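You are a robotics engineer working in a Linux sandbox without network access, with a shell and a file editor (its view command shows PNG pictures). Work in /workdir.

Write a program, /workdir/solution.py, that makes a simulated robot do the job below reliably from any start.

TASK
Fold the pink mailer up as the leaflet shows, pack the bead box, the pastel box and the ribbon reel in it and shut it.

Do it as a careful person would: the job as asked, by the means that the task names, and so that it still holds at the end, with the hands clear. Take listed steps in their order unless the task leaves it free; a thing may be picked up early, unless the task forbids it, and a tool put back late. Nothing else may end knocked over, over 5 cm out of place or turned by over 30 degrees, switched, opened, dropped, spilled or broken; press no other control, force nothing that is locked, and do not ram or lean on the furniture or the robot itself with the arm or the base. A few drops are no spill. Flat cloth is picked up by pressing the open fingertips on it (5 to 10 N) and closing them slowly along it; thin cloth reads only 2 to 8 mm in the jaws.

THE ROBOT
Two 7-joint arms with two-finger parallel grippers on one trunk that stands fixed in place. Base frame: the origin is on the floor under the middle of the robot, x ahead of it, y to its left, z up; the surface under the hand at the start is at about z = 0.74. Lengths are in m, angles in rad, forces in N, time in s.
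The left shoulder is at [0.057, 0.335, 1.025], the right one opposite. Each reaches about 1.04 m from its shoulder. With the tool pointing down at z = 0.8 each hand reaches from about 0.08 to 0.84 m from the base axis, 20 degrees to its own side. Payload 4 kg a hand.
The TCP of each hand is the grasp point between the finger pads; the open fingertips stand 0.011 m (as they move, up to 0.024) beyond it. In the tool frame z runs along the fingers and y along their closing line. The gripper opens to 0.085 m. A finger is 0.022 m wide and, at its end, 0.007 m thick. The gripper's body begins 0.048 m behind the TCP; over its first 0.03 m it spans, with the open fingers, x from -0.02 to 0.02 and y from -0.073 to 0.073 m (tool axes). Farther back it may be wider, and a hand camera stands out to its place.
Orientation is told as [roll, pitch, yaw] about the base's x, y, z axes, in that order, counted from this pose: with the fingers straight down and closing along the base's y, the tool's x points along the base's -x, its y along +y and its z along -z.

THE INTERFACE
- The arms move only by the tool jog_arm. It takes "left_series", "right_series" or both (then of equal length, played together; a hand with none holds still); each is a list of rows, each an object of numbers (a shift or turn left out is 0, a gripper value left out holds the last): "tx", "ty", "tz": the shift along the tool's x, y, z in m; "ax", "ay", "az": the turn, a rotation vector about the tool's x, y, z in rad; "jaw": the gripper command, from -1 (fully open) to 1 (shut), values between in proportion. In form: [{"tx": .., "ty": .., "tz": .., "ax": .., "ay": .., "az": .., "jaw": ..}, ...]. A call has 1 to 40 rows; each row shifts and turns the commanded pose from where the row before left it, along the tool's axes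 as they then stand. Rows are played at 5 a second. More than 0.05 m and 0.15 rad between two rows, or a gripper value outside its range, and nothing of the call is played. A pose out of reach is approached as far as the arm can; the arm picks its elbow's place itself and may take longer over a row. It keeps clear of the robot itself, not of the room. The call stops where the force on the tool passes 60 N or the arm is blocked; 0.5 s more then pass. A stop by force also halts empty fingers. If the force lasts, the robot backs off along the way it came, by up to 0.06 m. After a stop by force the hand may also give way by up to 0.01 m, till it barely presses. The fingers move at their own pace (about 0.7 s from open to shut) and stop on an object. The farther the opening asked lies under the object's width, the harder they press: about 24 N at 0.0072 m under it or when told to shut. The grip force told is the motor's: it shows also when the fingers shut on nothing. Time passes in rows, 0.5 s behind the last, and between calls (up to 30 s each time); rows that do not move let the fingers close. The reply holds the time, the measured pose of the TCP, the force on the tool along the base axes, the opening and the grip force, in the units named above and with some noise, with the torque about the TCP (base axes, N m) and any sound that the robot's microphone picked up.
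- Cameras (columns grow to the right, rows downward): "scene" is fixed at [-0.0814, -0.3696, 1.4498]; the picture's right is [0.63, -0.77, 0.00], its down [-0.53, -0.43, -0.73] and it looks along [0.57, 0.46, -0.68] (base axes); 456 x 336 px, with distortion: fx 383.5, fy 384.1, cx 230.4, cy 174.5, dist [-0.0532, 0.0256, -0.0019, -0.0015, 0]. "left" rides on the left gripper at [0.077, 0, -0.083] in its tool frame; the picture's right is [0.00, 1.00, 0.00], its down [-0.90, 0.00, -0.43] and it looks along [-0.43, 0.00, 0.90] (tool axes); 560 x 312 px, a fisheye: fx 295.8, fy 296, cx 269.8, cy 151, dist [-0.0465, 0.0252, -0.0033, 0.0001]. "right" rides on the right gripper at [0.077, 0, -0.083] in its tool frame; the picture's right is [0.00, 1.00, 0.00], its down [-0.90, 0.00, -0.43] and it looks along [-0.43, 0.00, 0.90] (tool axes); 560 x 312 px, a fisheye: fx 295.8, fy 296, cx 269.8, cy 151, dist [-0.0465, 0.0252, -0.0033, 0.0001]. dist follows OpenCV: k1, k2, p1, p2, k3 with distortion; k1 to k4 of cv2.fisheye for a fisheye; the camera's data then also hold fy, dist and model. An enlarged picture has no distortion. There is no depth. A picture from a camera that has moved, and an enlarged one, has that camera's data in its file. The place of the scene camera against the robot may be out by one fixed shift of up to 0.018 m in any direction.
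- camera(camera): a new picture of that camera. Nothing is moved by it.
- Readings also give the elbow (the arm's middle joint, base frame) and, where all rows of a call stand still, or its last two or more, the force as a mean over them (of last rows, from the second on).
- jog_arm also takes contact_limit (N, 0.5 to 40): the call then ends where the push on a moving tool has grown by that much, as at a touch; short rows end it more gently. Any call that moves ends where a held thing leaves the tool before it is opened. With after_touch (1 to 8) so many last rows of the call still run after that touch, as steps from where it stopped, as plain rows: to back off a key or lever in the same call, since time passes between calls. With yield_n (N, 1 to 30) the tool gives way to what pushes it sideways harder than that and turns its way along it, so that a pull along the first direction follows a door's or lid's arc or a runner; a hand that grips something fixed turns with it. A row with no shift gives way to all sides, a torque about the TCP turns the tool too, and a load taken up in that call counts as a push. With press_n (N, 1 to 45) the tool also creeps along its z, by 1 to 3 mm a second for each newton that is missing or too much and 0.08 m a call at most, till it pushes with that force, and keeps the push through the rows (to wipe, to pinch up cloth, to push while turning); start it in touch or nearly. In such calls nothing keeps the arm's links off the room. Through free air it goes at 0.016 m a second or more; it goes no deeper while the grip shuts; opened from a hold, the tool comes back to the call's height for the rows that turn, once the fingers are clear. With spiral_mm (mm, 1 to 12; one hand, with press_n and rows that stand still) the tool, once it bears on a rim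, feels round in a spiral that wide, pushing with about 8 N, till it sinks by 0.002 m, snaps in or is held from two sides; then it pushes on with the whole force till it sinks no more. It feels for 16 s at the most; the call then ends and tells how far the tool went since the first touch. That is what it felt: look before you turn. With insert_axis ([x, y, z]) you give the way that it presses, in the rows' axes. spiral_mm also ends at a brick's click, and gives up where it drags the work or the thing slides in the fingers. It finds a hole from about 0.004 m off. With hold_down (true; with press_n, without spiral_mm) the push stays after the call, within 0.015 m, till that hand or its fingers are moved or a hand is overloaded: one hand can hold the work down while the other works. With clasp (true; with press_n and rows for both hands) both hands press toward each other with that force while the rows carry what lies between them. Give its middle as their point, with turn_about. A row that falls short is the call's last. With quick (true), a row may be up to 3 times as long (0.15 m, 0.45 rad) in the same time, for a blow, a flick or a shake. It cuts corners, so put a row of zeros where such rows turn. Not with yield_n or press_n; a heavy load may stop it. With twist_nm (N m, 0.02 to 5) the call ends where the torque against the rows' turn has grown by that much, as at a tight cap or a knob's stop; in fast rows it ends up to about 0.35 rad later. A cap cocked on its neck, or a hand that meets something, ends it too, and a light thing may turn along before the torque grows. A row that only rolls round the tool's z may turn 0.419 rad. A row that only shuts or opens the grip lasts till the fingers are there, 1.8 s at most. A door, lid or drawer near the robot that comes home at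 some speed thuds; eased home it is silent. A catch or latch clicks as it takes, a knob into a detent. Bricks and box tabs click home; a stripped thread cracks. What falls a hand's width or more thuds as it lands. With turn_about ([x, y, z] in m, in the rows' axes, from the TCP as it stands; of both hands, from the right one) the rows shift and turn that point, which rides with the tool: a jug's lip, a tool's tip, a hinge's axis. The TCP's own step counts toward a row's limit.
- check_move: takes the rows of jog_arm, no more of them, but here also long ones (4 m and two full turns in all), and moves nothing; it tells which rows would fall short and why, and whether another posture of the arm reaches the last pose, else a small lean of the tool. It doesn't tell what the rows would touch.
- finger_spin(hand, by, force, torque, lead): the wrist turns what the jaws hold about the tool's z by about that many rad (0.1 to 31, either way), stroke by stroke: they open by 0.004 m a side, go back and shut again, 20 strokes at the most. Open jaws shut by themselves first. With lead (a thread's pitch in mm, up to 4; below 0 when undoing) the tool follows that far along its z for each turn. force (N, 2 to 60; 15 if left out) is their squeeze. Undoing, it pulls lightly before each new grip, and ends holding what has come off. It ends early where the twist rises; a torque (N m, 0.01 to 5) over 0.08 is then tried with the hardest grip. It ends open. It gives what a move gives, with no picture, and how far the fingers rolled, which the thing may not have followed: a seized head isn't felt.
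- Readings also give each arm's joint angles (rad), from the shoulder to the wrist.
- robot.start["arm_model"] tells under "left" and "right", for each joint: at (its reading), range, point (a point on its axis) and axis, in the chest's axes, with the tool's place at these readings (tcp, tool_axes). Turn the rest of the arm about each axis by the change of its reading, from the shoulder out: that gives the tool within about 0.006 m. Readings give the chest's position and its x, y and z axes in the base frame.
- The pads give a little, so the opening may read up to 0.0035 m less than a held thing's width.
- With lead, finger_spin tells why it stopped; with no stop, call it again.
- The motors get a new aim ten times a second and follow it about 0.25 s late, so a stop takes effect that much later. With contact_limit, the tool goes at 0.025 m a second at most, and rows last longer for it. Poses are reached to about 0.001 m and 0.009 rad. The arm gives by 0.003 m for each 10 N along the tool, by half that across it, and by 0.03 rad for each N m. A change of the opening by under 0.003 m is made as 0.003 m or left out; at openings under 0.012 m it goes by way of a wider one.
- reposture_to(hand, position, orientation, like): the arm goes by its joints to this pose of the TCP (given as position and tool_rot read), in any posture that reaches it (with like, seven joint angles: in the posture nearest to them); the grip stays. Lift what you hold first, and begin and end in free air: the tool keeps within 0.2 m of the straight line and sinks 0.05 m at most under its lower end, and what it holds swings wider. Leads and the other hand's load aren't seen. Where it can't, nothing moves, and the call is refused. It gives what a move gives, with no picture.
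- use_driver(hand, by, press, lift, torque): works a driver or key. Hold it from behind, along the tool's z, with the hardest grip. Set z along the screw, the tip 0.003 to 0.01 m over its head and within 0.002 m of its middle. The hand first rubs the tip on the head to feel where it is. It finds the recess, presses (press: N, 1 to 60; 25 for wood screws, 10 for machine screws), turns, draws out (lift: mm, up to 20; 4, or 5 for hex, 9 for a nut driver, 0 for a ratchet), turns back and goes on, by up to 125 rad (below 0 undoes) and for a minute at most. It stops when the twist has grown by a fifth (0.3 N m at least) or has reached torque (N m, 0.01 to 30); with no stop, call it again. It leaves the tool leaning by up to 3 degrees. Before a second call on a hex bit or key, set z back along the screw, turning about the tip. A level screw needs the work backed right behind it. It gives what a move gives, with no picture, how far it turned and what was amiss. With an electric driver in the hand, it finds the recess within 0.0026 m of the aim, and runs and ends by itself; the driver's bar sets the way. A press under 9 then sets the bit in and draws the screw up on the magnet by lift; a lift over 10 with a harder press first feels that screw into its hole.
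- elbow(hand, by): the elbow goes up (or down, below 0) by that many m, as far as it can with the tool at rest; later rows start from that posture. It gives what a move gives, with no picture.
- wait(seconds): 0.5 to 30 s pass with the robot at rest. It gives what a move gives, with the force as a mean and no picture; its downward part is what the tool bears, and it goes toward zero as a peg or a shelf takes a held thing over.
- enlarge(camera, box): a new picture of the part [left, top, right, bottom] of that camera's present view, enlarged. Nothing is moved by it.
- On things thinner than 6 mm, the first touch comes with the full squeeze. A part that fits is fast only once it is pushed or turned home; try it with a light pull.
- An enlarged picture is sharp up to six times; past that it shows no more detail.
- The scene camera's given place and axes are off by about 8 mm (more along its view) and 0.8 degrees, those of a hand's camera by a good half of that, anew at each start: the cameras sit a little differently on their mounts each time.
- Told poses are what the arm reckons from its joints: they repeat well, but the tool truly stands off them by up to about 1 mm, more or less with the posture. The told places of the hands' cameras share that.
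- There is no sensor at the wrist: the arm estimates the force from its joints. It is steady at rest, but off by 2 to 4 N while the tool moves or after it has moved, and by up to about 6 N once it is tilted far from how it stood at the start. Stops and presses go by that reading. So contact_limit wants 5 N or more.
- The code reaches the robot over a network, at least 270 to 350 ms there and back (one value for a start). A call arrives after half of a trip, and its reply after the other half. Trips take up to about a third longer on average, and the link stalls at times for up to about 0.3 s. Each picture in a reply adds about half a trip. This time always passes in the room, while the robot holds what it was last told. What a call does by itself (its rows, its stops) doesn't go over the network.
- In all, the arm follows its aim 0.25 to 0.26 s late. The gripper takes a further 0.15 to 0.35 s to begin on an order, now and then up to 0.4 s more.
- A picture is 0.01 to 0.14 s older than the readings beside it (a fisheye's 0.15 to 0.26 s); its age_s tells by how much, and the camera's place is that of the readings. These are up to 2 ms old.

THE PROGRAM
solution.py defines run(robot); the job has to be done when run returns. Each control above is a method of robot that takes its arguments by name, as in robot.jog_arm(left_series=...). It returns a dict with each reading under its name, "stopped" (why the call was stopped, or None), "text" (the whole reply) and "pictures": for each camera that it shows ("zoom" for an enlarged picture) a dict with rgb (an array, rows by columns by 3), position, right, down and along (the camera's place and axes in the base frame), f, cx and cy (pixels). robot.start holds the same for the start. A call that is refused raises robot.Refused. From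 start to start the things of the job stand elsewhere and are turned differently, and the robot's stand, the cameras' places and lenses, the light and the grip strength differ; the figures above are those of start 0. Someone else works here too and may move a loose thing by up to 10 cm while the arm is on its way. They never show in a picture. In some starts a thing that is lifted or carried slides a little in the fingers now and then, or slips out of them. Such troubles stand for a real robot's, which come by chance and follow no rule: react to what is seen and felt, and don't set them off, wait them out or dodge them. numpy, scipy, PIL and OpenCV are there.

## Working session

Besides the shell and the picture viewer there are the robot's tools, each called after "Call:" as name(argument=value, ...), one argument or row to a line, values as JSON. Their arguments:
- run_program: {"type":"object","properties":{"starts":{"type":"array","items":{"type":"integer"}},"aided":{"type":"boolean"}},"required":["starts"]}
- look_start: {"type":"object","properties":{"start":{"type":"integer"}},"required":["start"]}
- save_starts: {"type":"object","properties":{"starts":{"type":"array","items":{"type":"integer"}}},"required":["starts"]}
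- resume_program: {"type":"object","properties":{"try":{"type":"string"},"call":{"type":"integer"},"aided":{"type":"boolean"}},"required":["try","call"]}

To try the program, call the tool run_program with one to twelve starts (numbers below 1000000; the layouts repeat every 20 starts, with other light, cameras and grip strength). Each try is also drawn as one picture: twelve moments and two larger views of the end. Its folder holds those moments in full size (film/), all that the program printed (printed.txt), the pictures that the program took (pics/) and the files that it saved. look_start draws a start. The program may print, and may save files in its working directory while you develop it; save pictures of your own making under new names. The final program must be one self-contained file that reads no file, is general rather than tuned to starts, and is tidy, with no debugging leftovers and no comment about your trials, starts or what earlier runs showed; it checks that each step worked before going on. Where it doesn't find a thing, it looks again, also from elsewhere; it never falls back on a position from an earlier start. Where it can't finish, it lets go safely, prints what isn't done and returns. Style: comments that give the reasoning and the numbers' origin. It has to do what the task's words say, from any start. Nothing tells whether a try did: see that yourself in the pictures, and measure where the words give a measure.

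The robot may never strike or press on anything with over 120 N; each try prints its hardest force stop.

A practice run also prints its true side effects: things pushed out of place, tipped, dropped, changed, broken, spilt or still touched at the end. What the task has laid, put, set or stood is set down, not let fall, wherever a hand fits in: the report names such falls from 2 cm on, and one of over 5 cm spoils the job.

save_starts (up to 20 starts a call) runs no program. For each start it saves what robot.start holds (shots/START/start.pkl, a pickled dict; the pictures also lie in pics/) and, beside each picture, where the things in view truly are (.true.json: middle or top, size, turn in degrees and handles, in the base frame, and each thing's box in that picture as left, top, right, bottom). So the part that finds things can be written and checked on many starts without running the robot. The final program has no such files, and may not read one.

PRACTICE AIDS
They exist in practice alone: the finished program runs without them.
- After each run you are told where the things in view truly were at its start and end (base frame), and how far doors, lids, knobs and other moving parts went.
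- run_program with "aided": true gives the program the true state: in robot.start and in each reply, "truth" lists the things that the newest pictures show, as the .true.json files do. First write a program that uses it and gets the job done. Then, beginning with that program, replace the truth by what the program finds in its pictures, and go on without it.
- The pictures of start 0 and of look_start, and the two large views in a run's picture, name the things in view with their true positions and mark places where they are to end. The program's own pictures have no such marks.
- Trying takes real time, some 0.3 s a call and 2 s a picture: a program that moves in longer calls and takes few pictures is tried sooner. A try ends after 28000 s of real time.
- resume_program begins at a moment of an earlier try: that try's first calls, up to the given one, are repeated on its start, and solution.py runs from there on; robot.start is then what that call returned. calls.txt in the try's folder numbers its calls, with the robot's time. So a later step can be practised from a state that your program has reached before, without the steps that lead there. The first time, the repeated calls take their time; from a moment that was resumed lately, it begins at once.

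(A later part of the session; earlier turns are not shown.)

```bash
cd /workdir && wc -l src/*.py && cat src/d_job.py
```

```text
  390 src/a_base.py
  414 src/b_see.py
  546 src/c_fold.py
  443 src/d_job.py
    4 src/z_run.py
 1797 total


# ---------------------------------------------------------------------------------------------
# Making room
# ---------------------------------------------------------------------------------------------

def slide_stops(box, x, y):
    """The blank's way to (x, y) and yaw 0, in legs of a quarter turn at most.

    It is moved before it is turned, as only the goal is known to leave room for the lid to swing.
    Crosswise it stays 40 mm farther from the table's edge, to keep the near finger on the table.
    """
    start = vec(box.x, box.y, box.yaw)
    if abs(box.yaw) > 95:
        legs = [[start, vec(x + 40, y, box.yaw), vec(x + 40, y, np.sign(box.yaw) * 90)]]
        legs.append([legs[0][-1], vec(x, y, 0)])
    else:
        legs = [[start, vec(x + ramp(abs(box.yaw), (30, 90), (0, 40)), y, box.yaw), vec(x, y, 0)]]
    return [[a + (b - a) * t for a, b in zip(leg, leg[1:]) for t in np.linspace(0, 1, 11)[1:]] for leg in legs]


def taken_up(chart, box, flat, upright):
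    """For each square of the map, how far it is from all that the card or a low hand will yet sweep.

    The blank is to lie at flat while its two long walls are raised, and then to stand at upright.
    """
    swept = np.zeros(chart.points.shape[:2], np.uint8)

    def mark(points):
        cv2.fillPoly(swept, [np.round(chart.cells(points)[:, ::-1]).astype(np.int32)], 1)

    def mark_band(near, far, half):
        mark(vec((near, -half), (far, -half), (far, half), (near, half)) + (0, upright[1]))

    if box.folds["back"] < 60:
        for stop in [(box.x, box.y, box.yaw)] + sum(slide_stops(box, *flat), []):
            blank = Mailer(*stop, 0)
            for *_, outline in PANELS.values():
                mark(blank.point(at_height(np.array(outline, float), 0)))
            mark(blank.point([(-100, -180, 0), (100, -180, 0), (100, 180, 0), (-100, 180, 0)]))
        mark_band(flat[0] - 150, flat[0], 165)
    # The side flaps, the ears with the hands that bend them, and the finger that goes under a flap.
    mark_band(min(box.x, upright[0]) - 62, max(box.x, upright[0]) + 62, 230)
    mark_band(min(box.x, upright[0]) - 90, upright[0] + 135, 165)
    mark_band(upright[0] - 40, upright[0] + 25, 275)
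    return ndimage.distance_transform_edt(swept == 0) * chart.CELL


# ---------------------------------------------------------------------------------------------
# The job
# ---------------------------------------------------------------------------------------------

class Job(Folding):
    """Looks, decides on the next move, and checks it."""

    def __init__(self, robot):
        super().__init__(robot)
        self.troubles = (Trouble, robot.Refused)
        self.cameras = {h: Camera() for h in HANDS}
        # The floor is 114 x 170 mm inside. The two smaller goods go along the back wall, with the
        # wrist leaning away from the lid and tilted away from the nearer side wall, since the
        # gripper's links are 114 mm wide at the rim. The pastel box lies along the front wall.
        self.goods = [Good("bead box", "blue", 56, 42, (24, 42), lean=-18, tilt=17),
                      Good("pastel box", "green", 40, 70, (-28, -10)),
                      Good("ribbon reel", "red", 50, 50, (27, -29), lean=-18, tilt=-8, round_=True)]
        self.bench = self.chart = self.flat = self.upright = None
        # The hand that has last looked at the mailer, as long as nothing has been done since.
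        self.looker = None
        # The sides whose wing has to be bent again before the lid comes down.
        self.slack = None

    def view(self, hand):
        return View(self.arms.picture(hand), self.cameras[hand])

    def overview(self, height):
        """Both hands look down from three sides, which also tells a camera's shift from a thing's."""
        pictures = []
        for p in (pose(400, 130, height, 0, (22, 0)), pose(470, 160, height, 90, (0, 18)), pose(540, 130, height, 180, (-10, 0))):
            self.arms.travel({h: [mirrored(p, SIDE[h])] for h in HANDS})
            pictures += [(h, self.arms.picture(h)) for h in HANDS]
        self.arms.travel({h: [mirrored(pose(450, 250, 1020, 20), SIDE[h])] for h in HANDS})
        return pictures

    def views_around(self, height=1080):
        self.retire(*HANDS)
        return [View(p, self.cameras[h]) for h, p in self.overview(height)]

    def survey(self):
        """Finds the blank, the table and the goods. The blank's outline also calibrates the cameras."""
        for h in HANDS:
            self.arms.straighten(h, mirrored(pose(450, 250, 1000, 30), SIDE[h]))
        for height in (1080, 1040, 1100):
            pictures = self.overview(height)
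            for h, camera in self.cameras.items():
                camera.balance([p for hand, p in pictures if hand == h])
            views = [View(p, self.cameras[h]) for h, p in pictures]
            share, *guess = TableMap(views, 740).find_blank()

            def shape_of(values):
                self.cameras["left"].mount[:], self.cameras["right"].mount[:] = values[4:10], values[10:]
                return mailer_shape(Mailer(*values[:4]))

            # The table is at about 740, and a hand's camera may be off by 4 mm and 0.4 degrees.
            values, fitting = fit_outline(views, "pink", shape_of, np.r_[guess, 740, np.zeros(12)],
                                          [30, 30, 10, 1] + [4, 4, 4, 0.4, 0.4, 0.4] * 2)
            shape_of(values)
            self.note("survey share %.2f fitting %d table %.1f" % (share, fitting, values[3]))
            # A blank in plain view is pink nearly all over, and gives over a thousand points that fit.
            if share > 0.4 and fitting > 400:
                break
        else:
            raise Trouble("the flat mailer was not found")
        self.box = Mailer(values[0], values[1], wrap(values[2]), values[3])
        self.chart = TableMap(views, self.box.table)
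        self.bench = self.chart.find_bench()
        self.find_goods(views)

    def find_goods(self, views):
        """Updates the goods on the table, and returns those that were seen."""
        shape = mailer_shape(self.box)
        chart = TableMap([v.without(shape) for v in views], self.box.table)
        allowed = (self.bench.inside(chart.points) > -10) & (self.bench.from_leaflet(chart.points) > 0)
        return [good for good in self.goods if find_good(good, chart, allowed)]

    def lying(self):
        return [good for good in self.goods if good.place is not None and not good.packed]

    def station(self, hand, p):
        """A pose beside the mailer that doesn't turn with it."""
        return Mailer(self.box.x, self.box.y, 0, self.box.table).base(p, SIDE[hand])

    def look(self, doubts=(), both_ways=False):
        """The other hand looks down on the mailer; updates it and the goods.

        A true fit leaves 3 % of the silhouette amiss at worst. A mailer that has moved is looked at
        again from over its new place, and one that is not recognised, from all around.
        """
        hand, own = self.hand("other"), self.hand("own")
        above = pose(10 if self.box.folds["back"] > 60 else -45, 25, 330)
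        for _ in range(3):
            views = []
            for p in [pose(-40, 25, 330, 180)] * both_ways + [above]:
                aside = self.arms.aim[own] if self.arms.holding else self.station(own, REST)
                self.arms.travel({hand: [self.station(hand, p)], own: [aside]})
                views.append(self.view(hand))
            seen, misfit = track_mailer(views, self.box, self.bench, doubts)
            self.note("look %s misfit %.3f" % (vec(seen.x, seen.y, seen.yaw), misfit), seen=seen)
            if misfit < 0.1 and np.hypot(seen.x - self.box.x, seen.y - self.box.y) < 30:
                break
            if misfit > 0.1 and not self.arms.holding:
                seen, misfit = track_mailer(self.views_around(), self.box, self.bench, doubts)
                self.note("far look %s misfit %.3f" % (vec(seen.x, seen.y, seen.yaw), misfit), seen=seen)
            if misfit < 0.15:
                self.box = seen
        else:
            raise Trouble("the mailer is not as it was left")
        self.box, self.looker = seen, hand
        on_table = self.find_goods(views[-1:])
        if min(self.clicks.values()) >= 2:
            for good in self.goods:
                # One that was felt to stand in there may be hidden by another, but must not show outside.
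                good.packed = lies_inside(good, views[-1], seen) or good.packed and good not in on_table

    def retire(self, *hands):
        """Takes hands up and to their own sides."""
        ways = {}
        for h in hands:
            p = self.arms.aim[h].copy()
            p[2], p[6] = max(p[2], self.box.table + 130), 0
            behind = p[0] > self.box.x + 70 and p[2] < self.box.table + 250
            ways[h] = [p] + (self.round_the_lid(h, p) if behind else []) + [self.station(h, REST)]
        self.arms.travel(ways)

    def unflip(self, hand):
        """Sets a flipped wrist right, so high and far aside that the hand's swing passes over the upright lid."""
        here, aloft = self.arms.aim[hand].copy(), self.station(hand, pose(0, 300, 350, 30))
        self.arms.travel({hand: [aloft]})
        self.arms.straighten(hand, aloft)
        self.note("unflipped %s" % self.arms.joints[hand])
        self.arms.travel({hand: [here]})

    def back_off(self):
        """Sets down what is held, opens, and draws the hands out along their fingers."""
        arms = self.arms
        held, arms.holding = arms.holding, {}
        for hand in sorted((self.hand("own"), self.hand("other")), key=lambda h: h in held):
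            if hand in held:
                arms.feel(hand, shifted(arms.aim[hand], z=self.box.table - arms.aim[hand][2]))
            p = arms.at[hand]
            if p[2] < self.box.table + 240:
                gap = min(p[6] + 16, 85) if p[6] > 1.5 else 0
                out = withdrawn(p, 70, gap)
                arms.play({hand: [shifted(p, z=1, gap=gap)] * 3 + [out, shifted(out, z=40)]}, step=15)
        self.retire(*HANDS)

    # Handling the goods

    def room(self, poses, good):
        """The least distance between a hand that works on a good and all else. Standing card may be 4 degrees off."""
        balls, radii = (np.concatenate(part) for part in zip(*[hand_balls(p) for p in poses]))
        height = balls[:, 2] - self.box.table
        card = [r.mean(axis=0) + (r - r.mean(axis=0)) * k for r in mailer_shape(self.box)[1::2] for k in (0.3, 0.65, 1)]
        shapes = [card] + [g.shape(*g.place, g.yaw, self.box.table) for g in self.lying() if g is not good]
        distances = [cKDTree(np.vstack(shape)).query(balls)[0] for shape in shapes]
        return np.min(np.array([distances[0] - height * sin(4), *distances[1:], self.bench.from_leaflet(balls, height)]) - radii)

    def strain(self, p, good):
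        """How awkward a grip is: turned from the wrist's easy yaw, at the end of its reach, or near other things.

        The unit is one degree of yaw; 1 mm too little reach counts 10 and 1 mm too little room 60.
        """
        # The last joint's range, with some left over for leaning.
        if not -30 <= p[3] * self.side <= 290:
            return np.inf
        span = wrist_span(p, self.side)
        room = self.room([shifted(p, z=z, gap=min(p[6] + 24, 85)) for z in (0, 45)], good)
        return abs(p[3] * self.side - 25) + np.hypot(*p[4:6]) + 10 * max(285 - span, span - 690, 0) + 60 * max(4 - room, 0)

    def best_grip(self, good, for_packing):
        return min(good.grips(self.box.table, for_packing), key=lambda p: self.strain(p, good))

    def hover(self, good, yaw, height):
        """A pose from which the camera sees a good beside the fingers, leaning as far as the reach needs."""
        upright = pose(*(good.place + 25 * vec(cos(yaw), sin(yaw))), self.box.table + height, yaw)
        outward = upright[:3] - SHOULDER * (1, self.side, 1)
        across = vec(-outward[1], outward[0], 0) / np.hypot(*outward[:2])
        leaning = [swung(upright, vec(*good.place, self.box.table), across, a) for a in (0, -8, 8, -16, 16, -24, 24)]
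        return next((p for p in leaning if 285 < wrist_span(p, self.side) < 690), upright)

    def spot(self, good, for_packing):
        """Brings the hand of its side over a good, and looks till it lies where it was expected."""
        for attempt in range(6):
            if good.place is None and good not in self.find_goods(self.views_around(1080 - 20 * attempt)):
                continue
            self.side = 1 if good.place[1] > self.box.y else -1
            hand, expected = self.hand("own"), good.place
            yaw = self.best_grip(good, for_packing)[3]
            high = self.hover(good, yaw, 130)
            way = self.round_the_lid(hand, high)[::-1] if high[0] > self.box.x - 20 else []
            self.retire(*HANDS)
            self.arms.travel({hand: way + [high, self.hover(good, yaw, 95)]})
            if good not in self.find_goods([self.view(hand)]):
                good.place = None
            elif np.linalg.norm(good.place - expected) < 25:
                self.note("%s at %s yaw %.0f" % (good.name, good.place, good.yaw), good=good)
                return
        raise Trouble("the %s was not found" % good.name)

    def move_aside(self, good):
        """Puts a good on the nearest free place on its side where it is easily taken again."""
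        self.spot(good, False)
        points, start, grip = self.chart.points, good.place, self.best_grip(good, False)
        # It stays on the table and in reach, and an open finger (28 mm) fits between it and all else.
        room = np.minimum.reduce(
            [taken_up(self.chart, self.box, self.flat, self.upright) - 12, self.bench.inside(points) - 8,
             self.bench.from_leaflet(points) - 45, points[..., 0] - 300, 690 - points[..., 0], (points[..., 1] - self.box.y) * self.side - 120]
            + [np.linalg.norm(points - g.place, axis=-1) - g.radius - 28 for g in self.lying() if g is not good]) - good.radius
        place = points.reshape(-1, 2)[(np.linalg.norm(points - start, axis=-1) - 50 * np.minimum(room, 0)).argmin()]
        moved = shifted(grip, *(place - start), gap=grip[6] - 9)

        def turned_there(angle):
            return swung(moved, vec(*place, 0), (0, 0, 1), angle)

        def cost(angle):
            sweep = [shifted(turned_there(a), z=32) for a in np.linspace(0, angle, 8)]
            return self.strain(shifted(turned_there(angle), gap=grip[6]), good) + 60 * max(-self.room(sweep, good), 0)

        down = turned_there(min(range(-150, 151, 30), key=cost))
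        self.take(good, grip)
        self.arms.travel({self.hand("own"): [shifted(moved, z=32), shifted(down, z=32), shifted(down, z=12)]})
        self.set_down(down, 8)
        good.place, good.yaw = place, good.yaw + down[3] - grip[3]
        self.arms.travel({self.hand("own"): [shifted(self.arms.aim[self.hand("own")], z=40)]})
        self.retire(self.hand("own"))

    def go_watched(self, way, tolerance):
        """The own hand goes in short legs, between which the other sees whether the mailer still stands there."""
        for start, end in zip([self.aim("own")] + way, way):
            legs = int(np.linalg.norm(end[:3] - start[:3]) / 60) + 1
            for leg in range(legs):
                self.go(own=[start + (end - start) * (leg + 1) / legs])
                share = vacated(self.view(self.hand("other")), self.box, self.arms.at[self.hand("own")])
                self.note("vacated %.3f at %s" % (share, self.aim("own")[:3]))
                if share > tolerance:
                    return False
        return True

    def pack(self, good):
        self.spot(good, True)
        # More strain than any yaw alone can give: it is first put where it can be taken the right way.
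        if self.strain(self.best_grip(good, True), good) > 450:
            self.move_aside(good)
            self.spot(good, True)
        self.take(good, self.best_grip(good, True))
        # A shift of 15 mm bares about 2 % of the silhouette. The tolerance grows, in case that was noise.
        for tolerance in (0.02, 0.03, 0.04):
            self.go(other=[WATCH])
            if self.go_watched(self.way_in(good), tolerance):
                self.put_in(good)
                return
            # The good waits outside while the mailer is found and brought back to its place.
            p = self.aim("own")
            p[2] = max(p[2], 95 if p[1] < 160 else 0)
            self.go(own=[p, shifted(p, y=max(300 - p[1], 0))])
            self.look()
            if self.set_right():
                self.look()
        raise Trouble("the mailer does not stay in its place")

    # The order of work

    def in_the_way(self, flat, upright):
        free = taken_up(self.chart, self.box, flat, upright)
        return [good for good in self.lying() if self.chart.look_up(free, good.place[None])[0] < good.radius]

    def choose_place(self):
        """Chooses where to work, so that as few goods as can be are in the way.

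        The flat blank needs table for a finger before it, and must not reach the leaflet. Later
        the mailer stands between x = 450, where hands that lean toward the robot can just reach
        it, and 470, where a level hand still gets under the far end of the lid.
        """
        x = min(self.bench.near + 165, self.bench.foot - END_X - 22)
        self.flat, self.upright = min(
            ((vec(x, y), vec(np.clip(x, 450, 470), y)) for y in range(-60, 61, 10)),
            key=lambda places: len(self.in_the_way(*places)) + abs(places[0][1]) / 200 + 10 * (self.bench.inside(places[0] - (0, 180)) < 0))
        self.note("plan %s %s %s" % (self.flat, self.upright, [g.name for g in self.in_the_way(self.flat, self.upright)]))

    def set_right(self):
        """Deals with one thing that would hinder the next step; tells whether there was any."""
        box, locked = self.box, min(self.clicks.values()) >= 2
        place = self.upright if self.bent(60, "back") else np.minimum(self.flat, self.upright) if self.bent(65, "front") else self.flat
        # The moves on the finished box reach less far out, so it may stand farther off.
        astray = (np.abs(vec(box.x, box.y, box.yaw) - (*place, 0)) > ((28, 28, 5) if locked else (16, 16, 3))).any()
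        in_the_way = [] if locked else self.in_the_way(self.flat, self.upright)
        if in_the_way:
            self.move_aside(in_the_way[0])
        elif astray and not self.bent(30, "front"):
            self.slide_blank(slide_stops(box, *place)[0])
        elif astray and self.bent(65, "front") and not self.bent(LID_OVER_HANDLE, "lid"):
            self.carry(*place)
        else:
            return False
        return True

    def stage(self, what, side, move, done, doubts=(), both_ways=False):
        """Makes a move, up to seven times, till a look shows that it has worked.

        Doubts are the angles at which the move may have left its creases if it has failed.
        """
        tries, troubled = 0, False
        for _ in range(20):
            try:
                if troubled:
                    troubled = False
                    self.back_off()
                self.side = side
                if self.looker != self.hand("other"):
                    self.look(doubts if tries else (), both_ways and tries > 0)
                if done():
                    return
                if tries == 7:
                    break
                self.looker = None
                for hand in filter(self.arms.flipped, HANDS):
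                    self.unflip(hand)
                if not self.set_right():
                    tries += 1
                    move()
            except self.troubles as trouble:
                print("Trouble with %s: %s." % (what, trouble))
                self.note("trouble: %s" % trouble)
                self.looker, troubled = None, True
        raise Trouble("there is no getting on with " + what)

    def flaps(self):
        """Bends the tuck flap and the own side's wing, as far as they are not bent yet."""
        self.pinch_front()
        if not self.bent(35, "tuck"):
            self.tuck()
        if not self.bent(70, self.hand("own") + " wing"):
            self.wing()
        self.unpinch()

    def lid(self):
        """Takes the next step toward a shut lid. A wing that has sagged, or has caught, is bent again first."""
        if self.slack is None:
            # A good wing is seen at 96 degrees or more.
            self.slack = [h for h in HANDS if not self.bent(92, h + " wing")]
        if self.bent(76, "lid"):
            self.press_lid()
        elif self.slack and not self.bent(LID_OVER_HANDLE, "lid"):
            self.retire(*HANDS)
            self.side = SIDE[self.slack.pop()]
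            self.pinch_front()
            self.wing()
            self.unpinch()
            self.retire(*HANDS)
        elif self.lower_lid():
            self.tuck_in()
        else:
            self.slack = list(HANDS)

    def steps(self):
        """The job in its order, as arguments of stage. Each check asks for what the next move needs."""
        yield "the front wall", 1, self.front_wall, lambda: self.bent(72, "front"), [{"front": a} for a in (3, 25, 50, 81)]
        yield "the back wall", 1, self.back_wall, lambda: self.bent(78, "back"), [{"back": a} for a in (3, 30, 58, 88)]
        for h in HANDS:
            ears = h + " front ear", h + " back ear"
            yield ("the %s ears" % h, SIDE[h], self.ears, lambda: self.bent(55, *ears),
                   [dict(zip(ears, angles)) for angles in ((80, 5), (5, 80), (5, 5))], True)
        for h in HANDS[::-1]:
            parts = h + " outer", h + " top", h + " inner"
            yield ("the %s side wall" % h, SIDE[h], self.side_wall, lambda: self.clicks[h] >= 2 and self.bent(80, parts[0]),
                   [dict(zip(parts, angles)) for angles in ((3, 3, 3), (45, 15, 3), (50, 45, 55))])
        for good in self.goods:
            # The hand that is to take the good does the looking.
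            side = -1 if good.place is None or good.place[1] > self.box.y else 1
            yield "packing the " + good.name, side, lambda: self.pack(good), lambda: good.packed
        yield ("the tuck flap and left wing", 1, self.flaps, lambda: self.bent(35, "tuck") and self.bent(70, "left wing"),
               [{"tuck": 3}, {"left wing": 3}, {"left wing": 45}])
        yield "the right wing", -1, self.flaps, lambda: self.bent(70, "right wing"), [{"right wing": a} for a in (3, 45)]
        yield "the lid", -1, self.lid, lambda: self.pressed and self.bent(82, "lid"), [{"lid": a, "tuck": 60} for a in (3, 30, 54)]

    def do(self):
        """Does the job, or as much of it as can be done, and leaves the hands clear."""
        steps, what = self.steps(), "finding the mailer"
        try:
            self.survey()
            self.choose_place()
            for what, *how in steps:
                self.stage(what, *how)
        except self.troubles as trouble:
            print("Giving up: %s." % trouble)
            print("Not done: %s." % ", ".join([what] + [step[0] for step in steps]))
            self.note("giving up: %s" % trouble)
            with contextlib.suppress(*self.troubles):
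                if self.box:
                    self.back_off()
        else:
            print("The mailer is folded, packed and shut.")
            with contextlib.suppress(*self.troubles):
                self.retire(*HANDS)
```

```bash
cd /workdir && sed -n 395,546p src/c_fold.py
```

```text
            raise Trouble("the %s is not square between the fingers" % good.name)
        self.arms.holding[hand] = width - 6
        good.place = None
        self.arms.travel({hand: [shifted(grip, z=32, gap=width - 9)]})

    def set_down(self, down, play):
        """Lowers a held good till it touches, and opens by play mm a side. The pose is in the base frame."""
        hand = self.hand("own")
        if not self.arms.feel(hand, shifted(down, z=-7)):
            raise Trouble("nothing was felt under what was to be set down")
        self.note("set down %.1f" % (self.arms.at[hand][2] - down[2]))
        del self.arms.holding[hand]
        loose = shifted(self.arms.at[hand], z=1.5, gap=down[6] + 9 + 2 * play)
        self.arms.travel({hand: [loose] * 3 + [withdrawn(loose, 28)]})

    def round_the_lid(self, hand, p):
        """The way from a pose (base frame) to beside the box, clear of its walls and of the lid's wings.

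        The wings reach out to y = 135, and a leaning hand with its camera needs 145 mm to turn round.
        """
        side = SIDE[hand]
        out = 280 - (p[1] - self.box.y) * side
        return [shifted(p, y=max(out, 0) * side), shifted(p, x=self.box.x - 20 - p[0], y=out * side)]

    def in_berth(self, good):
        """The pose in which a held good stands on the floor, in the frame of the side being worked on."""
        level = good.grip(good.berth, CARD, 0, good.lean, good.width - 9)
        down = swung(level, vec(*good.berth, CARD), (1, 0, 0), good.tilt)
        return mirrored(shifted(down, z=good.width / 2 * abs(sin(good.tilt))), self.side)

    def way_in(self, good):
        """The way of a held good to just over its berth: low over the table, and high only across the wall."""
        down, hand = self.in_berth(good), self.hand("own")

        def carried(x, y, z):
            return pose(x, y, z, 0, (good.lean, 0), down[6])

        way = [self.box.local(p, self.side) for p in self.round_the_lid(hand, self.arms.aim[hand])]
        return way + [carried(*way[-1][:2], 42), carried(-15, 170, 42), carried(-15, 150, 95), carried(-15, 70, 95),
                      shifted(down, x=-8, z=80), shifted(down, x=-2, z=42)]

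    def put_in(self, good):
        """Sets a good down in its berth, and leaves the mailer away from the lid."""
        self.set_down(self.box.base(self.in_berth(good), self.side), 4)
        good.packed = True
        self.go(own=[shifted(self.aim("own"), x=-15, z=75), pose(-40, 60, 170)])

    def tuck(self):
        """Takes the tuck flap from the side and turns it about its crease, which spares the lid's own.

        It is left at 55 degrees: still stiff enough to press on the front wall and hold the lid shut.
        """
        crease = vec(WALL_X, 0, CARD / 2 + TUCK_X - WALL_X)

        def rolled(a):
            return swung(pose(WALL_X, 55, crease[2] + 25, 270, (0, 82)), crease, (0, -1, 0), a)

        wide = shifted(rolled(0), x=8, gap=70)
        self.go(own=[pose(20, 220, 220, 270, (0, 45), 70), shifted(wide, y=90), wide])
        self.work(own=[shifted(wide, gap=0)] * 4 + [rolled(0)])
        self.note("tuck gripped %.1f" % self.at("own")[6])
        self.work(own=[rolled(a) for a in range(10, 111, 10)])
        self.work(own=[rolled(a) for a in range(100, 54, -15)])
        opened = shifted(rolled(55), gap=40)
        self.go(own=[opened] * 3 + [shifted(opened, y=130)])
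        self.box.folds["tuck"] = 55

    def wing(self):
        """Bends a wing of the upright lid as far as it goes.

        It has to rest at 88 degrees or more, or it will land on the side wall's top.
        """
        def push(a):
            point, normal = outer_face("left wing", LID_X + 40, WING_Y + 35, {"back": 90, "left wing": a})
            return touching(point, normal, 10, ramp(a, (0, 45, 90, 165), ((18, 62), (0, 62), (-15, 60), (-24, 56))))

        first = push(-35)
        self.go(own=[pose(30, 230, 170, 10, (0, 55)), shifted(first, y=50, z=10), first])
        self.work(own=[push(a) for a in range(-15, 166, 20)] + [push(177)], step=12)
        self.arms.wait(6)
        self.note("wing in")
        self.go(own=[push(a) for a in (145, 125, 105, 80)] + [shifted(push(80), y=60, z=20)])
        self.box.folds[self.hand("own") + " wing"] = 92

    def lower_lid(self):
        """Pushes the lid down till it is 36 degrees open; tells whether the wings went in between the walls."""
        def push(opening):
            return touching(*lid_face("lid", -25, opening, y=-40), 10, ramp(opening, (35, 90), ((15, 35), (30, 48))))

        self.go(other=[BEFORE, shifted(STEADY, x=-20, y=-50, z=60), shifted(STEADY, y=-10, z=15), STEADY],
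                own=[pose(70, 200, 200, 10, (20, 40)), shifted(push(102), x=15, y=170), shifted(push(102), x=15), push(102)])
        self.hold("other", 16)
        way = self.ways({"own": [push(a) for a in range(90, 35, -9)]})
        # A fresh lid that is stopped on the way has a wing on a wall's top.
        caught = self.arms.play(way, step=12, contact_limit=14) and not self.bent(LID_OVER_HANDLE, "lid")
        self.note("lid 36 caught %s" % bool(caught))
        if caught:
            self.go(own=[push(102), shifted(push(102), x=15, y=170), pose(30, 230, 200, 10, (10, 40))])
            self.let_go("other", 60)
            self.box.folds["lid"] = 12
            return False
        self.go(own=[push(50), push(62), push(72), shifted(push(72), x=10, y=40, z=55)])
        return True

    def tuck_in(self):
        """Shuts the lid with its tuck flap inside the front wall.

        The open jaws come down over the crease between the two like a V-block: the rear finger
        lowers the lid while the front one bends the flap. The flap's edge reaches the rim when
        the lid is 27 degrees open, and passes inside it only if bent to 104 degrees by then.
        """
        gap = 62

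        def vee(opening, tuck):
            front = lid_face("tuck", 28, opening, tuck)[0]
            along = optimize.brentq(lambda s: np.linalg.norm(lid_face("lid", -s, opening)[0] - front) - gap, 0, 110)
            rear = lid_face("lid", -along, opening)[0]
            return pose(*(front + rear) / 2, 90, (np.degrees(np.arctan2(front[2] - rear[2], rear[0] - front[0])), 0), gap)

        def last(opening):
            """Wide open, so that the rear finger alone presses and the front one passes outside the wall."""
            return with_point((0, -42.5, 0), lid_face("lid", -gap - 2, opening)[0], 90, (6, 0), 85)

        self.go(own=[pose(0, 45, 195, 90, (22, 0), gap)])
        # The front finger would push the mailer away, so the other hand goes behind the back wall.
        backstop = touching(vec(WALL_X + CARD / 2 + 0.5, -2, 48), vec(1, 0, 0), 0, (26, -58))
        beside = [shifted(backstop, x=-10, y=-145, z=35), shifted(backstop, x=12, y=-115, z=10), shifted(backstop, x=8)]
        self.go(other=[shifted(STEADY, z=3), withdrawn(STEADY, 70)] + beside + [backstop])
        self.work(own=[vee(a, t) for a, t in ((54, 64), (46, 80), (40, 98), (35, 115))], step=10)
        self.note("vee 35")
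        self.work(own=[vee(a, 115) for a in (29, 23, 18)], step=5)
        self.note("vee 18")
        self.work(own=[last(9)] * 3, step=5)
        self.note("last 9")
        self.work(own=[last(a) for a in (4, 0, -3)], step=5)
        self.note("down")
        self.arms.wait(4)
        self.let_go("own", 70)
        self.go(other=beside[::-1] + [shifted(beside[0], y=-30, z=60)])
        self.box.folds.update({"lid": 87, "tuck": 90, "left wing": 90, "right wing": 90})

    def press_lid(self):
        """Presses on the lid near its front, where it goes down to the rim only if the flap is inside."""
        self.go(other=[pose(-36, 0, RIM + 60), pose(-36, 0, RIM + 25)])
        self.arms.feel(self.hand("other"), self.box.base(pose(-36, 0, RIM - 3.5), self.side), 15)
        self.arms.wait(2)
        self.note("lid pressed %.1f" % self.at("other")[2])
        home = self.at("other")[2] < RIM + 2
        self.let_go("other", 60)
        if not home:
            raise Trouble("the lid does not go down")
        self.pressed = True
```

```bash
cd /workdir && cat src/b_see.py
```

```text
# ---------------------------------------------------------------------------------------------
# Seeing
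#
# Things are found by fitting their known shape to the line where their colour gives way to the
# table's wood. A shape is a list of closed rings of points that together cover its body.
# ---------------------------------------------------------------------------------------------

# The border found between a bright colour and wood lies this many pixels outside the true edge.
BLEED = 0.9


def ring(corners, spacing=7):
    """A closed outline with points every few mm."""
    corners = np.asarray(corners, float)
    return np.vstack([np.linspace(a, b, int(np.linalg.norm(b - a) / spacing) + 1, endpoint=False)
                      for a, b in zip(corners, np.roll(corners, -1, axis=0))])


def at_height(points, z):
    return np.concatenate([points, np.full(points.shape[:-1] + (1,), float(z))], axis=-1)


PANEL_RINGS = [(name, at_height(ring(panel[3]), z)) for name, panel in PANELS.items() for z in (0, CARD)]


def mailer_shape(box):
    places = panel_places(box.folds)
    turn, shift = yawed(box.yaw), vec(box.x, box.y, box.table)
    return [(points @ places[name][0].T + places[name][1]) @ turn.T + shift for name, points in PANEL_RINGS]


class Good:
    """A thing to pack: its colour and size, where it lies, and how it goes into the mailer."""

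    def __init__(self, name, colour, length, width, berth, lean=0, tilt=0, round_=False):
        self.name, self.colour, self.length, self.width, self.round = name, colour, length, width, round_
        self.berth, self.lean, self.tilt = vec(*berth), lean, tilt
        self.height = 18
        self.radius = width / 2 if round_ else np.hypot(length, width) / 2
        self.place, self.yaw, self.packed = None, 0, False

    def shape(self, x, y, yaw, floor):
        """At yaw 0 the width lies along y, as a hand's closing line does."""
        if self.round:
            corners = [(cos(a), sin(a)) for a in range(0, 360, 10)]
        else:
            corners = [(1, 1), (-1, 1), (-1, -1), (1, -1)]
        outline = ring(np.array(corners) * (self.length / 2, self.width / 2), 4)
        return [at_height(outline, z) @ yawed(yaw).T + (x, y, floor) for z in np.linspace(0, self.height, 4)]

    def grip(self, place, floor, yaw, lean, gap):
        """A pose with the pads on the good's sides, as low as leaning and tilting let the fingertips be."""
        ahead = vec(cos(yaw), sin(yaw))
        low = 2.5 + 11 * abs(sin(lean)) + 8 * abs(sin(self.tilt))
        return pose(*(place - 8 * np.tan(np.radians(lean)) * ahead), floor + low, yaw, lean * ahead, gap)

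    def grips(self, floor, for_packing):
        """All ways to take it where it lies, or just those with which it can go into its berth."""
        step = 30 if self.round else 180 if for_packing else 90
        return [self.grip(self.place, floor, self.yaw + turn, lean, self.length if turn % 180 else self.width)
                for turn in range(-540, 541, step) for lean in ([self.lean] if for_packing else (0, -22, 22))]


def chroma(picture):
    """log(red/green), log(blue/green) and brightness; shade and exposure change the first two little."""
    rgb = cv2.GaussianBlur(np.asarray(picture["rgb"], np.float32), (0, 0), 0.7) + 6
    return np.log(rgb[..., 0] / rgb[..., 1]), np.log(rgb[..., 2] / rgb[..., 1]), rgb.mean(axis=2)


class Camera:
    """What is learnt about a hand camera: its shift and turn on the mount, and its colour cast."""

    def __init__(self):
        self.mount = np.zeros(6)
        self.cast = 0.0

    def balance(self, pictures):
        """In white light the card's top shows 3 % more blue than green."""
        u, v, bright = np.concatenate([chroma(p) for p in pictures], axis=1)
        pink = (bright > 70) & (bright < 235) & (u > 0.12) & (np.abs(v) < 0.7 * u)
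        if pink.sum() > 2000:
            self.cast = float(np.median(v[pink])) - 0.03


class View:
    """A picture of a hand camera, taken with shut fingers, and its colours.

    In the plane of the two log ratios wood lies toward -62 degrees and the card toward 0, its
    walls down to -20, since the table lights them.
    """

    def __init__(self, picture, camera):
        self.picture, self.mount = picture, camera.mount
        self.eye = 1000 * np.asarray(picture["position"], float)
        self.axes = np.array([picture["right"], picture["down"], picture["along"]], float)
        u, v, self.bright = chroma(picture)
        cast = camera.cast * np.interp(self.bright, (235, 255), (1, 0))
        u, v = u + 0.25 * cast, v - cast
        hue, strength = np.degrees(np.arctan2(v, u)), np.hypot(u, v)
        # The hand's own fingers hide the picture's lower middle.
        rows, columns = np.indices(hue.shape)
        aside, down = np.abs(columns - picture["cx"]) / picture["f"], (rows - picture["cy"]) / picture["f"]
        self.free = down < np.interp(aside, (0.13, 0.16, 0.3, 0.62), (0.07, 0.2, 0.27, 0.52))
        lit = self.free & (self.bright > 30)
        # In strong light the camera washes all colours out. The card, being paler, turns white first.
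        glare = np.interp(self.bright, (180, 225), (0, 1))
        white = lit & (self.bright > 240) & (strength < 0.1)
        self.wood = lit & ~white & (hue < -36) & (hue > -82 - 18 * glare) & (strength > 0.14 - 0.06 * glare)
        self.colour = {"pink": white | lit & (hue >= -36) & (hue < 75) & (u > 0.13 - 0.12 * glare) & (v < 0.2) & (u < 0.75),
                       "red": lit & (np.abs(hue) < 30) & (u > 0.5),
                       "green": lit & (hue < -105) & (hue > -160) & (strength > 0.3),
                       "blue": lit & (hue > 95) & (hue < 160) & (strength > 0.2)}
        self.bodies, self.ratios, self.hue = {"pink": self.colour["pink"]}, (u, v), hue
        # For each colour a measure that passes through zero on the way from it to wood.
        pinkness = u * sin(36) + v * cos(36) + 0.1 * white
        self.border = {"pink": pinkness, "red": pinkness, "green": 0.01 - u, "blue": v - u + 0.12}

    def pixels(self, points):
        """The fisheye's projection, with the camera's place on its mount corrected."""
        p = self.picture
        local = ((points - self.eye) @ self.axes.T - self.mount[:3]) @ turned(self.mount[3:], 1)
        off = np.hypot(local[..., 0], local[..., 1]) + 1e-9
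        angle = np.minimum(np.arctan2(off, local[..., 2]), 1.3)
        radius = angle * (1 + sum(k * angle ** (2 * i + 2) for i, k in enumerate(p["dist"])))
        return local[..., :2] * (radius / off)[..., None] * (p["f"], p["fy"]) + (p["cx"], p["cy"])

    @staticmethod
    def sample(image, pixels, outside=0.0):
        return ndimage.map_coordinates(image.astype(np.float32), [pixels[..., 1], pixels[..., 0]], order=1, cval=outside)

    def silhouette(self, shape):
        mask = np.zeros(self.wood.shape, np.uint8)
        for points in shape:
            cv2.fillPoly(mask, [np.round(self.pixels(points) * 16).astype(np.int32)], 1, shift=4)
        return mask.astype(bool)

    def without(self, shape):
        """The same view, blind to what a shape covers."""
        view, shown = copy.copy(self), ~ndimage.binary_dilation(self.silhouette(shape), iterations=4)
        view.free, view.wood = self.free & shown, self.wood & shown
        view.colour, view.bodies = {name: mask & shown for name, mask in self.colour.items()}, {}
        return view

    def body(self, colour):
        """The goods are convex; they have dark sides, and labels as pale as wood in a coloured frame."""
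        if colour not in self.bodies:
            patches = ndimage.binary_closing(self.colour[colour], iterations=4).astype(np.uint8)
            for outline in cv2.findContours(patches, cv2.RETR_EXTERNAL, cv2.CHAIN_APPROX_SIMPLE)[0]:
                cv2.fillConvexPoly(patches, cv2.convexHull(outline), 1)
            other = self.free & ~self.wood & (~self.colour["pink"] | (colour == "red"))
            self.bodies[colour] = (patches > 0) | other
        return self.bodies[colour]

    def bare(self):
        """The table's wood, without the labels that look like it."""
        return self.wood & ~self.body("green") & ~self.body("blue")

    def card(self):
        """What is surely card: not the reel, nor dark things that the card's light tints pink."""
        pink = self.colour["pink"] & ~self.colour["red"]
        return pink & (self.bright > 0.5 * np.median(self.bright[pink])) if pink.any() else pink

    def agreement(self, shape, colour):
        """The pixels under a shape that belong to a thing of this colour, less those of bare wood."""
        covered, body = self.silhouette(shape), self.body(colour)
        return int(body[covered].sum()) - int((self.wood & ~body)[covered].sum())

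    def match(self, shape, body, border, reach):
        """Pairs the points on a shape's silhouette with the nearest border between body and wood."""
        covered = self.silhouette(shape)
        rings = [self.pixels(points) for points in shape]
        at = np.vstack(rings)
        along = np.vstack([np.roll(r, -1, axis=0) - np.roll(r, 1, axis=0) for r in rings])
        out = along[:, ::-1] * (1, -1) / (np.linalg.norm(along, axis=1, keepdims=True) + 1e-9)
        out[self.sample(covered, at + 2 * out) > 0.5] *= -1

        def across(image, steps, outside=0.0):
            return self.sample(image, at[:, None] + out[:, None] * steps[..., None], outside)

        exposed = across(covered, vec(1.5, 3, 6), 1.0).max(axis=1) < 0.5
        steps = np.arange(-reach, reach + 0.1, 0.5)
        profile = across(border, steps)
        inner, outer = profile[:, :-1], profile[:, 1:]
        crossing = steps[:-1] + 0.5 * inner / np.maximum(inner - outer, 1e-9)
        true = (inner > 0) & (outer <= 0) & (across(body, steps[:-1] - 3) > 0.5) & (across(self.wood, steps[:-1] + 4) > 0.5)
        nearest = np.argmin(np.where(true, np.abs(crossing), np.inf), axis=1)
        found = np.flatnonzero(exposed & true.any(axis=1))
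        return found, out[found], at[found] + out[found] * (crossing[found, nearest[found], None] - BLEED)


def fit_outline(views, colour, shape_of, guess, spread, reaches=(14, 7, 3)):
    """Adjusts a shape's parameters to the pictures. Returns them and how many points came to fit."""
    values, spread = np.array(guess, float), np.asarray(spread, float)
    for reach in reaches:
        shape = shape_of(values)
        pairs = [v.match(shape, v.body(colour), v.border[colour], reach) for v in views]

        def misfit(values):
            points = np.vstack(shape_of(values))
            return np.concatenate([((v.pixels(points[found]) - border) * out).sum(axis=1)
                                   for v, (found, out, border) in zip(views, pairs)])

        def cost(values):
            # Stray pairs count less and less; neighbouring points do not err independently.
            off, scale = misfit(values), reach / 4
            return np.r_[np.sign(off) * scale * np.sqrt(np.log1p((off / scale) ** 2)) / 1.5, (values - guess) / spread]

        values = optimize.least_squares(cost, values, x_scale=spread, max_nfev=8).x
    return values, int((np.abs(misfit(values)) < 1.5).sum())


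def track_mailer(views, box, bench, doubts=()):
    """Fits the partly folded mailer. Returns it, and the share of its silhouette that is amiss.

    Doubts are other angles that some creases may have; one is believed if it fits clearly better.
    """
    names = [name for name in PANELS if name != "floor"]
    bare = [v.bare() for v in views]
    # The leaflet's drawings of the mailer are pink too.
    card = [v.card() & ~v.silhouette(bench.leaflet_shape(box.table)) for v in views]

    def mailer_of(values):
        mailer = Mailer(*values[:3], box.table)
        mailer.folds.update(zip(names, values[3:]))
        return mailer

    def fitted(place, doubt):
        folds = vec(*[doubt.get(name, box.folds[name]) for name in names])
        # A crease that is untouched or locked is known well; a free one has sprung back more or less.
        free = (folds != 0) & (folds != 90)
        values, _ = fit_outline(views, "pink", lambda v: mailer_shape(mailer_of(v)), np.r_[place, folds],
                                np.r_[15, 15, 5, np.where(free, 8, 1)])
        shape, amiss, area = mailer_shape(mailer_of(values)), 0, 1
        for view, wood, pink in zip(views, bare, card):
            covered = view.silhouette(shape)
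            depth = ndimage.distance_transform_edt(covered) - ndimage.distance_transform_edt(~covered)
            stray = pink & (depth < -2) & (depth > -40)
            amiss, area = amiss + (wood & (depth > 2)).sum() + stray.sum(), area + (covered & view.free).sum()
        values[3:] = np.where(free, values[3:], folds)
        return amiss / area + 0.002 * bool(doubt), mailer_of(values)

    def best_at(place):
        return min((fitted(place, doubt) for doubt in ({}, *doubts)), key=lambda result: result[0])

    misfit, seen = best_at((box.x, box.y, box.yaw))
    for name in ("back", "lid"):
        # Ten degrees in a crease under the lid take its far end out of the fit's reach.
        if misfit > 0.02 and seen.folds[name] not in (0, 90):
            others = [fitted((seen.x, seen.y, seen.yaw), {**seen.folds, name: seen.folds[name] + a}) for a in (-10, 10)]
            misfit, seen = min((misfit, seen), *others, key=lambda result: result[0])
    if misfit > 0.04:
        # It may have been moved: try places and turns all around for where the card is on pink.
        unmoved = Mailer(0, 0, 0, box.table)
        unmoved.folds = box.folds
        points = np.vstack([(r[::5] + r.mean(axis=0) / 4) * 0.8 for r in mailer_shape(unmoved)[::2]])
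        shifts = np.stack(np.meshgrid(*[np.arange(-130, 131, 10)] * 2, [0]), -1).reshape(-1, 1, 3) + (box.x, box.y, 0)
        best = (-np.inf,)
        for yaw in box.yaw + np.arange(-60, 61, 5):
            score = sum(v.sample(1.0 * v.colour["pink"] - v.wood, v.pixels(points @ yawed(yaw).T + shifts)) for v in views).mean(axis=1)
            best = max(best, (score.max(), *shifts[score.argmax(), 0, :2], yaw))
        misfit, seen = min((misfit, seen), best_at(best[1:]), key=lambda result: result[0])
    return seen, misfit


def vacated(view, box, hand):
    """The share of the mailer's expected silhouette that is bare table, where a hand doesn't hide it."""
    circle = np.array([(cos(a), sin(a), 0) for a in range(0, 360, 30)])
    balls = [middle + 1.4 * radius * circle @ view.axes for middle, radius in zip(*hand_balls(hand))]
    view = view.without(balls)
    covered = ndimage.binary_erosion(view.silhouette(mailer_shape(box)), iterations=4) & view.free
    return view.bare()[covered].sum() / max(covered.sum(), 1)


def lies_inside(good, view, box):
    """Whether a good shows on the mailer's floor.

    The pink walls tint all in there, so colours are told against the floor's own. A good then
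    has 650 square mm or more of its colour, and the others' labels have less than 60 of it.
    """
    floor = np.stack(np.meshgrid(np.arange(-54, 55, 2), np.arange(-78, 79, 2), [CARD + good.height]), -1)
    u, v = (view.sample(ratio, view.pixels(box.point(floor))) for ratio in view.ratios)
    u, v = u - np.median(u), v - np.median(v)
    coloured = {"red": u > 0.3, "green": (u < -0.35) & (v < -0.2), "blue": (u < -0.25) & (v > 0.1)}
    return 4 * coloured[good.colour].sum() > 300


class TableMap:
    """The table top as several views show it, in squares of 4 mm."""

    CELL = 4.0

    def __init__(self, views, table):
        self.views, self.table = views, table
        self.points = np.stack(np.meshgrid(np.arange(80, 960, self.CELL), np.arange(-680, 680, self.CELL), indexing="ij"), -1)

    def share(self, image_of, z=0):
        """The mean of an image over the views that see each square, at a height above the table."""
        total = seen = 0
        for view in self.views:
            pixels = view.pixels(at_height(self.points, self.table + z))
            weight = view.sample(view.free, pixels)
            total, seen = total + weight * view.sample(image_of(view), pixels), seen + weight
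        return total / np.maximum(seen, 0.5)

    def cells(self, points):
        return (np.asarray(points)[..., :2] - self.points[0, 0]) / self.CELL

    def look_up(self, grid, points):
        return View.sample(grid, self.cells(points)[..., ::-1])

    def find_blank(self):
        """The flat blank's best score, and the place and turn at which it covers most pink and least else."""
        evidence = self.share(lambda v: 2.0 * v.colour["pink"] - 1).astype(np.float32)
        # Farther out than a hand reaches stands the leaflet, which is white and pink.
        in_reach = self.points[..., 0] < 700
        best = (-np.inf,)
        for yaw in range(-180, 180, 4):
            stamp = np.zeros((151, 151), np.float32)
            for points in mailer_shape(Mailer(0, 0, yaw, 0))[::2]:
                cv2.fillPoly(stamp, [np.round(points[:, 1::-1] / self.CELL + 75).astype(np.int32)], 1)
            score = cv2.filter2D(evidence, -1, stamp / stamp.sum(), borderType=cv2.BORDER_CONSTANT) * in_reach
            best = max(best, (score.max(), *self.points.reshape(-1, 2)[score.argmax()], yaw))
        return best

    def find_bench(self):
        """Finds the table's near and right edges and the leaflet's foot as steps in the map."""
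        wood, hue, shade = (self.share(image) for image in (lambda v: v.wood, lambda v: v.hue, lambda v: np.log2(v.bright)))
        # The floor is wood too, but half as bright as the table and 13 degrees redder.
        surely = (wood > 0.9) & (np.abs(self.points - (520, 0)) < (150, 350)).all(axis=-1)
        top = wood * np.clip(1 + (shade - np.median(shade[surely]) - (hue - np.median(hue[surely])) / 13) / 2, 0, 1)
        xs, ys = self.points[:, 0, 0], self.points[0, :, 1]

        def squared(grid, yaw):
            return self.look_up(grid, self.points @ yawed(yaw)[:2, :2].T)

        def rise(profile, at, allowed, cells):
            step = ndimage.correlate1d(profile, np.r_[-np.ones(cells), np.ones(cells)] / cells, axis=0, mode="nearest")
            step = np.where(allowed, step, -1)
            index = np.unravel_index(step.argmax(), step.shape)
            return step.max(), at[index[0]] - self.CELL / 2, index

        ahead = (ys > -300) & (ys < 400)
        _, near, yaw = max((*rise(squared(top, a)[:, ahead].mean(axis=1), xs, (xs > 110) & (xs < 460), 3)[:2], a)
                           for a in np.arange(-10, 10.1, 0.5))
        along = (xs > near + 100) & (xs < near + 450)
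        covered = np.minimum(top + self.share(lambda v: v.card()), 1)
        right = rise(squared(covered, yaw)[along].mean(axis=0), ys, ys < -150, 15)[1]
        # The leaflet is 420 mm wide. It leans away, so in the map nothing of it lies before its foot.
        strips = ndimage.uniform_filter1d(squared(wood, yaw), int(420 / self.CELL), axis=1)
        allowed = (xs > near + 380)[:, None] & (xs < near + 580)[:, None] & (np.abs(ys) < 300)
        _, foot, index = rise(-strips, xs, allowed, 5)
        return Bench(yaw, near, right, foot, ys[index[1]])

    def find_colour(self, colour, allowed, z=15):
        """The middle of the strongest patch of a colour, 60 mm across, and the share of it there."""
        share = self.share(lambda v: v.colour[colour], z) * allowed
        patches = ndimage.uniform_filter(share, 15)
        peak = self.points.reshape(-1, 2)[patches.argmax()]
        weight = share * (np.linalg.norm(self.points - peak, axis=-1) < 55) + 1e-12
        return np.average(self.points.reshape(-1, 2), axis=0, weights=weight.ravel()), patches.max()


class Bench:
    """The free part of the table, in axes turned to its edges."""

    def __init__(self, yaw, near, right, foot, leaflet):
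        self.yaw, self.near, self.right, self.foot, self.leaflet = yaw, near, right, foot, leaflet

    def squared(self, points):
        return np.moveaxis(np.asarray(points)[..., :2] @ yawed(self.yaw)[:2, :2], -1, 0)

    def inside(self, points):
        """How far points lie inside the table's edges. Its left part, past y = 520, is used by others."""
        x, y = self.squared(points)
        return np.minimum.reduce([x - self.near, y - self.right, 520 - y, self.foot + 130 - x])

    def from_leaflet(self, points, height=0):
        """The leaflet leans back by 36 degrees."""
        x, y = self.squared(points)
        return np.maximum((self.foot - x) * cos(36) + height * sin(36), np.abs(y - self.leaflet) - 210)

    def leaflet_shape(self, table):
        """It is 300 mm high; 30 mm are added to each side, as its place is known only roughly."""
        corners = [(self.foot + up * sin(36), self.leaflet + y, table + up * cos(36))
                   for up, y in ((0, -240), (0, 240), (300, 240), (300, -240))]
        return [ring(corners, 30) @ yawed(self.yaw).T]


def find_good(good, chart, allowed):
    """Updates where a good lies on the table; tells whether it was seen."""
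    place, share = chart.find_colour(good.colour, allowed)
    if share < 0.02:
        return False
    around = ring(vec(*place, chart.table) + 45 * np.array([(1, 0, 0), (0, 1, 0), (-1, 0, 0), (0, -1, 0)]))
    view = max(chart.views, key=lambda v: v.sample(v.free, v.pixels(around)).mean() - np.linalg.norm(v.eye - around[0]) / 3000)

    def shape_of(values):
        return good.shape(*values, chart.table)

    # The label may be off the middle, so place and turn are first tried out over the whole patch.
    guess = vec(*place, 0)
    for step, turns in ((10, range(0, 180, 20)), (4, (-7, 0, 7))):
        guess = max((guess + (step * i, step * k, a) for i in (-1, 0, 1) for k in (-1, 0, 1) for a in ([0] if good.round else turns)),
                    key=lambda values: view.agreement(shape_of(values), good.colour))
    values, _ = fit_outline([view], good.colour, shape_of, guess, (6, 6, 10), (6, 3))
    covered = view.silhouette(shape_of(values))
    area = max(covered.sum(), 50)
    # Even with its label a good is a sixth or more of its own colour; the rim of a green mat is not.
    if view.agreement(shape_of(values), good.colour) < 0.5 * area or view.colour[good.colour][covered].sum() < 0.1 * area:
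        return False
    good.place, good.yaw = values[:2], 0 if good.round else values[2]
    return True
```

```bash
cd /workdir && sed -n 1,110p src/c_fold.py
```

```text
# ---------------------------------------------------------------------------------------------
# The moves
#
# Poses are in the mailer's frame and written for its left side: "own" is the hand of the side
# being worked on, "other" the opposite one. Places follow from the panels' geometry. Leans are
# such that the gripper's body, 146 mm wide from 60 mm behind the fingertips, clears the table,
# the standing card and the second hand. Under load a hand gives by about 0.45 mm a newton.
# ---------------------------------------------------------------------------------------------

# Out of the way beside the mailer.
REST = pose(-30, 215, 170, 45, (0, 10))
# With the whole mailer in the camera's view, and room for the second hand to work in it.
WATCH = pose(-10, -150, 260, 0, (0, -20))
# Above and before the front wall, from where it is reached without passing the lid.
BEFORE = pose(-90, -25, 250)
# Holding the front wall beside its thumb notch: leaning away from the hand at work, or so
# upright that the gripper's body stays between the lid's bent wings.
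PINCH = pose(-WALL_X, -30, 42, -90, (0, -25))
SLIM_PINCH = pose(-WALL_X, -25, 42, -90, (0, -8))
# Once the lid leans farther than this, its tuck flap hangs in the way of that pinch.
LID_OVER_HANDLE = 17
# Over the top of the far side wall, from outside the lid's sweep.
STEADY = with_point((0, -7, 0), (-33, -88, RIM + 8), 0, (0, -38))


def cage_corner(yaw):
    """Signs of the blank's inside corner that lies farthest to the left at this turn.

    A fingertip in the corner between an ear and a side flap stands at (71, 151).
    """
    return max(((sx, sy) for sx in (1, -1) for sy in (1, -1)), key=lambda c: (yawed(yaw) @ (71 * c[0], 151 * c[1], 0))[1])


def over_front_wall(p):
    """The way out from astride the front wall: over the rim, and then forward from under the tuck flap."""
    return [shifted(p, z=40), shifted(p, x=-20, z=44), shifted(p, x=-45, z=90)]


def lid_face(name, along, opening, tuck=0, y=0):
    """A point on the outside of lid or tuck flap, measured from the crease between them."""
    return outer_face(name, TUCK_X + along, y, {"back": 90, "lid": 90 - opening, "tuck": tuck})


class Folding:
    """The hands' work on the mailer. Each move notes in box.folds what it expects to have done."""

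    def __init__(self, robot):
        self.arms = Arms(robot)
        self.box = None
        self.side = 1
        self.clicks = {h: 0 for h in HANDS}
        self.pressed = False

    def hand(self, role):
        own = "left" if self.side == 1 else "right"
        return own if role == "own" else OTHER[own]

    def bent(self, least, *names):
        return all(self.box.folds[name] > least for name in names)

    def ways(self, roles):
        return {self.hand(r): [self.box.base(p, self.side) for p in way] for r, way in roles.items()}

    def aim(self, role):
        return self.box.local(self.arms.aim[self.hand(role)], self.side)

    def at(self, role):
        return self.box.local(self.arms.at[self.hand(role)], self.side)

    def go(self, step=40, **roles):
        """A move that ends in free air."""
        self.arms.travel(self.ways(roles), step)

    def work(self, step=20, **roles):
        """A move that ends against the card."""
        stopped = self.arms.play(self.ways(roles), step)
        if stopped:
            raise Trouble("a move was stopped: " + stopped)

    def touch(self, role, depth=25):
        """Lowers a hand till it touches; returns its height there."""
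        if not self.arms.feel(self.hand(role), self.box.base(shifted(self.aim(role), z=-depth), self.side)):
            raise Trouble("nothing was felt under the hand")
        return self.at(role)[2]

    def hold(self, role, newtons):
        """Holds down what is under a hand's fingertips."""
        self.touch(role)
        self.arms.press(self.hand(role), newtons)

    def let_go(self, role, rise=30):
        self.go(**{role: [shifted(self.aim(role), z=rise)]})

    def slide_blank(self, stops):
        """Slides the flat blank through a list of (x, y, yaw).

        The card's friction is the same on the pads as on the table, so pressing on it would not
        drag it. Instead a fingertip stands on the table in each of two opposite inside corners,
        where the side flap's edge (x = 60) meets the ear's end (y = 144), 0.6 mm off the card.
        """
        box = self.box
        middle = (box.yaw + stops[-1][2]) / 2
        sx, sy = cage_corner(middle)
        grips = {}
        for role, s in (("own", 1), ("other", -1)):
            quarter = round((30 * s - middle) / 90)
            half = (7, 11) if quarter % 2 else (11, 7)  # of the fingertips, along the mailer's x and y
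            grips[role] = lambda out, z, s=s, q=quarter, h=half: pose(
```

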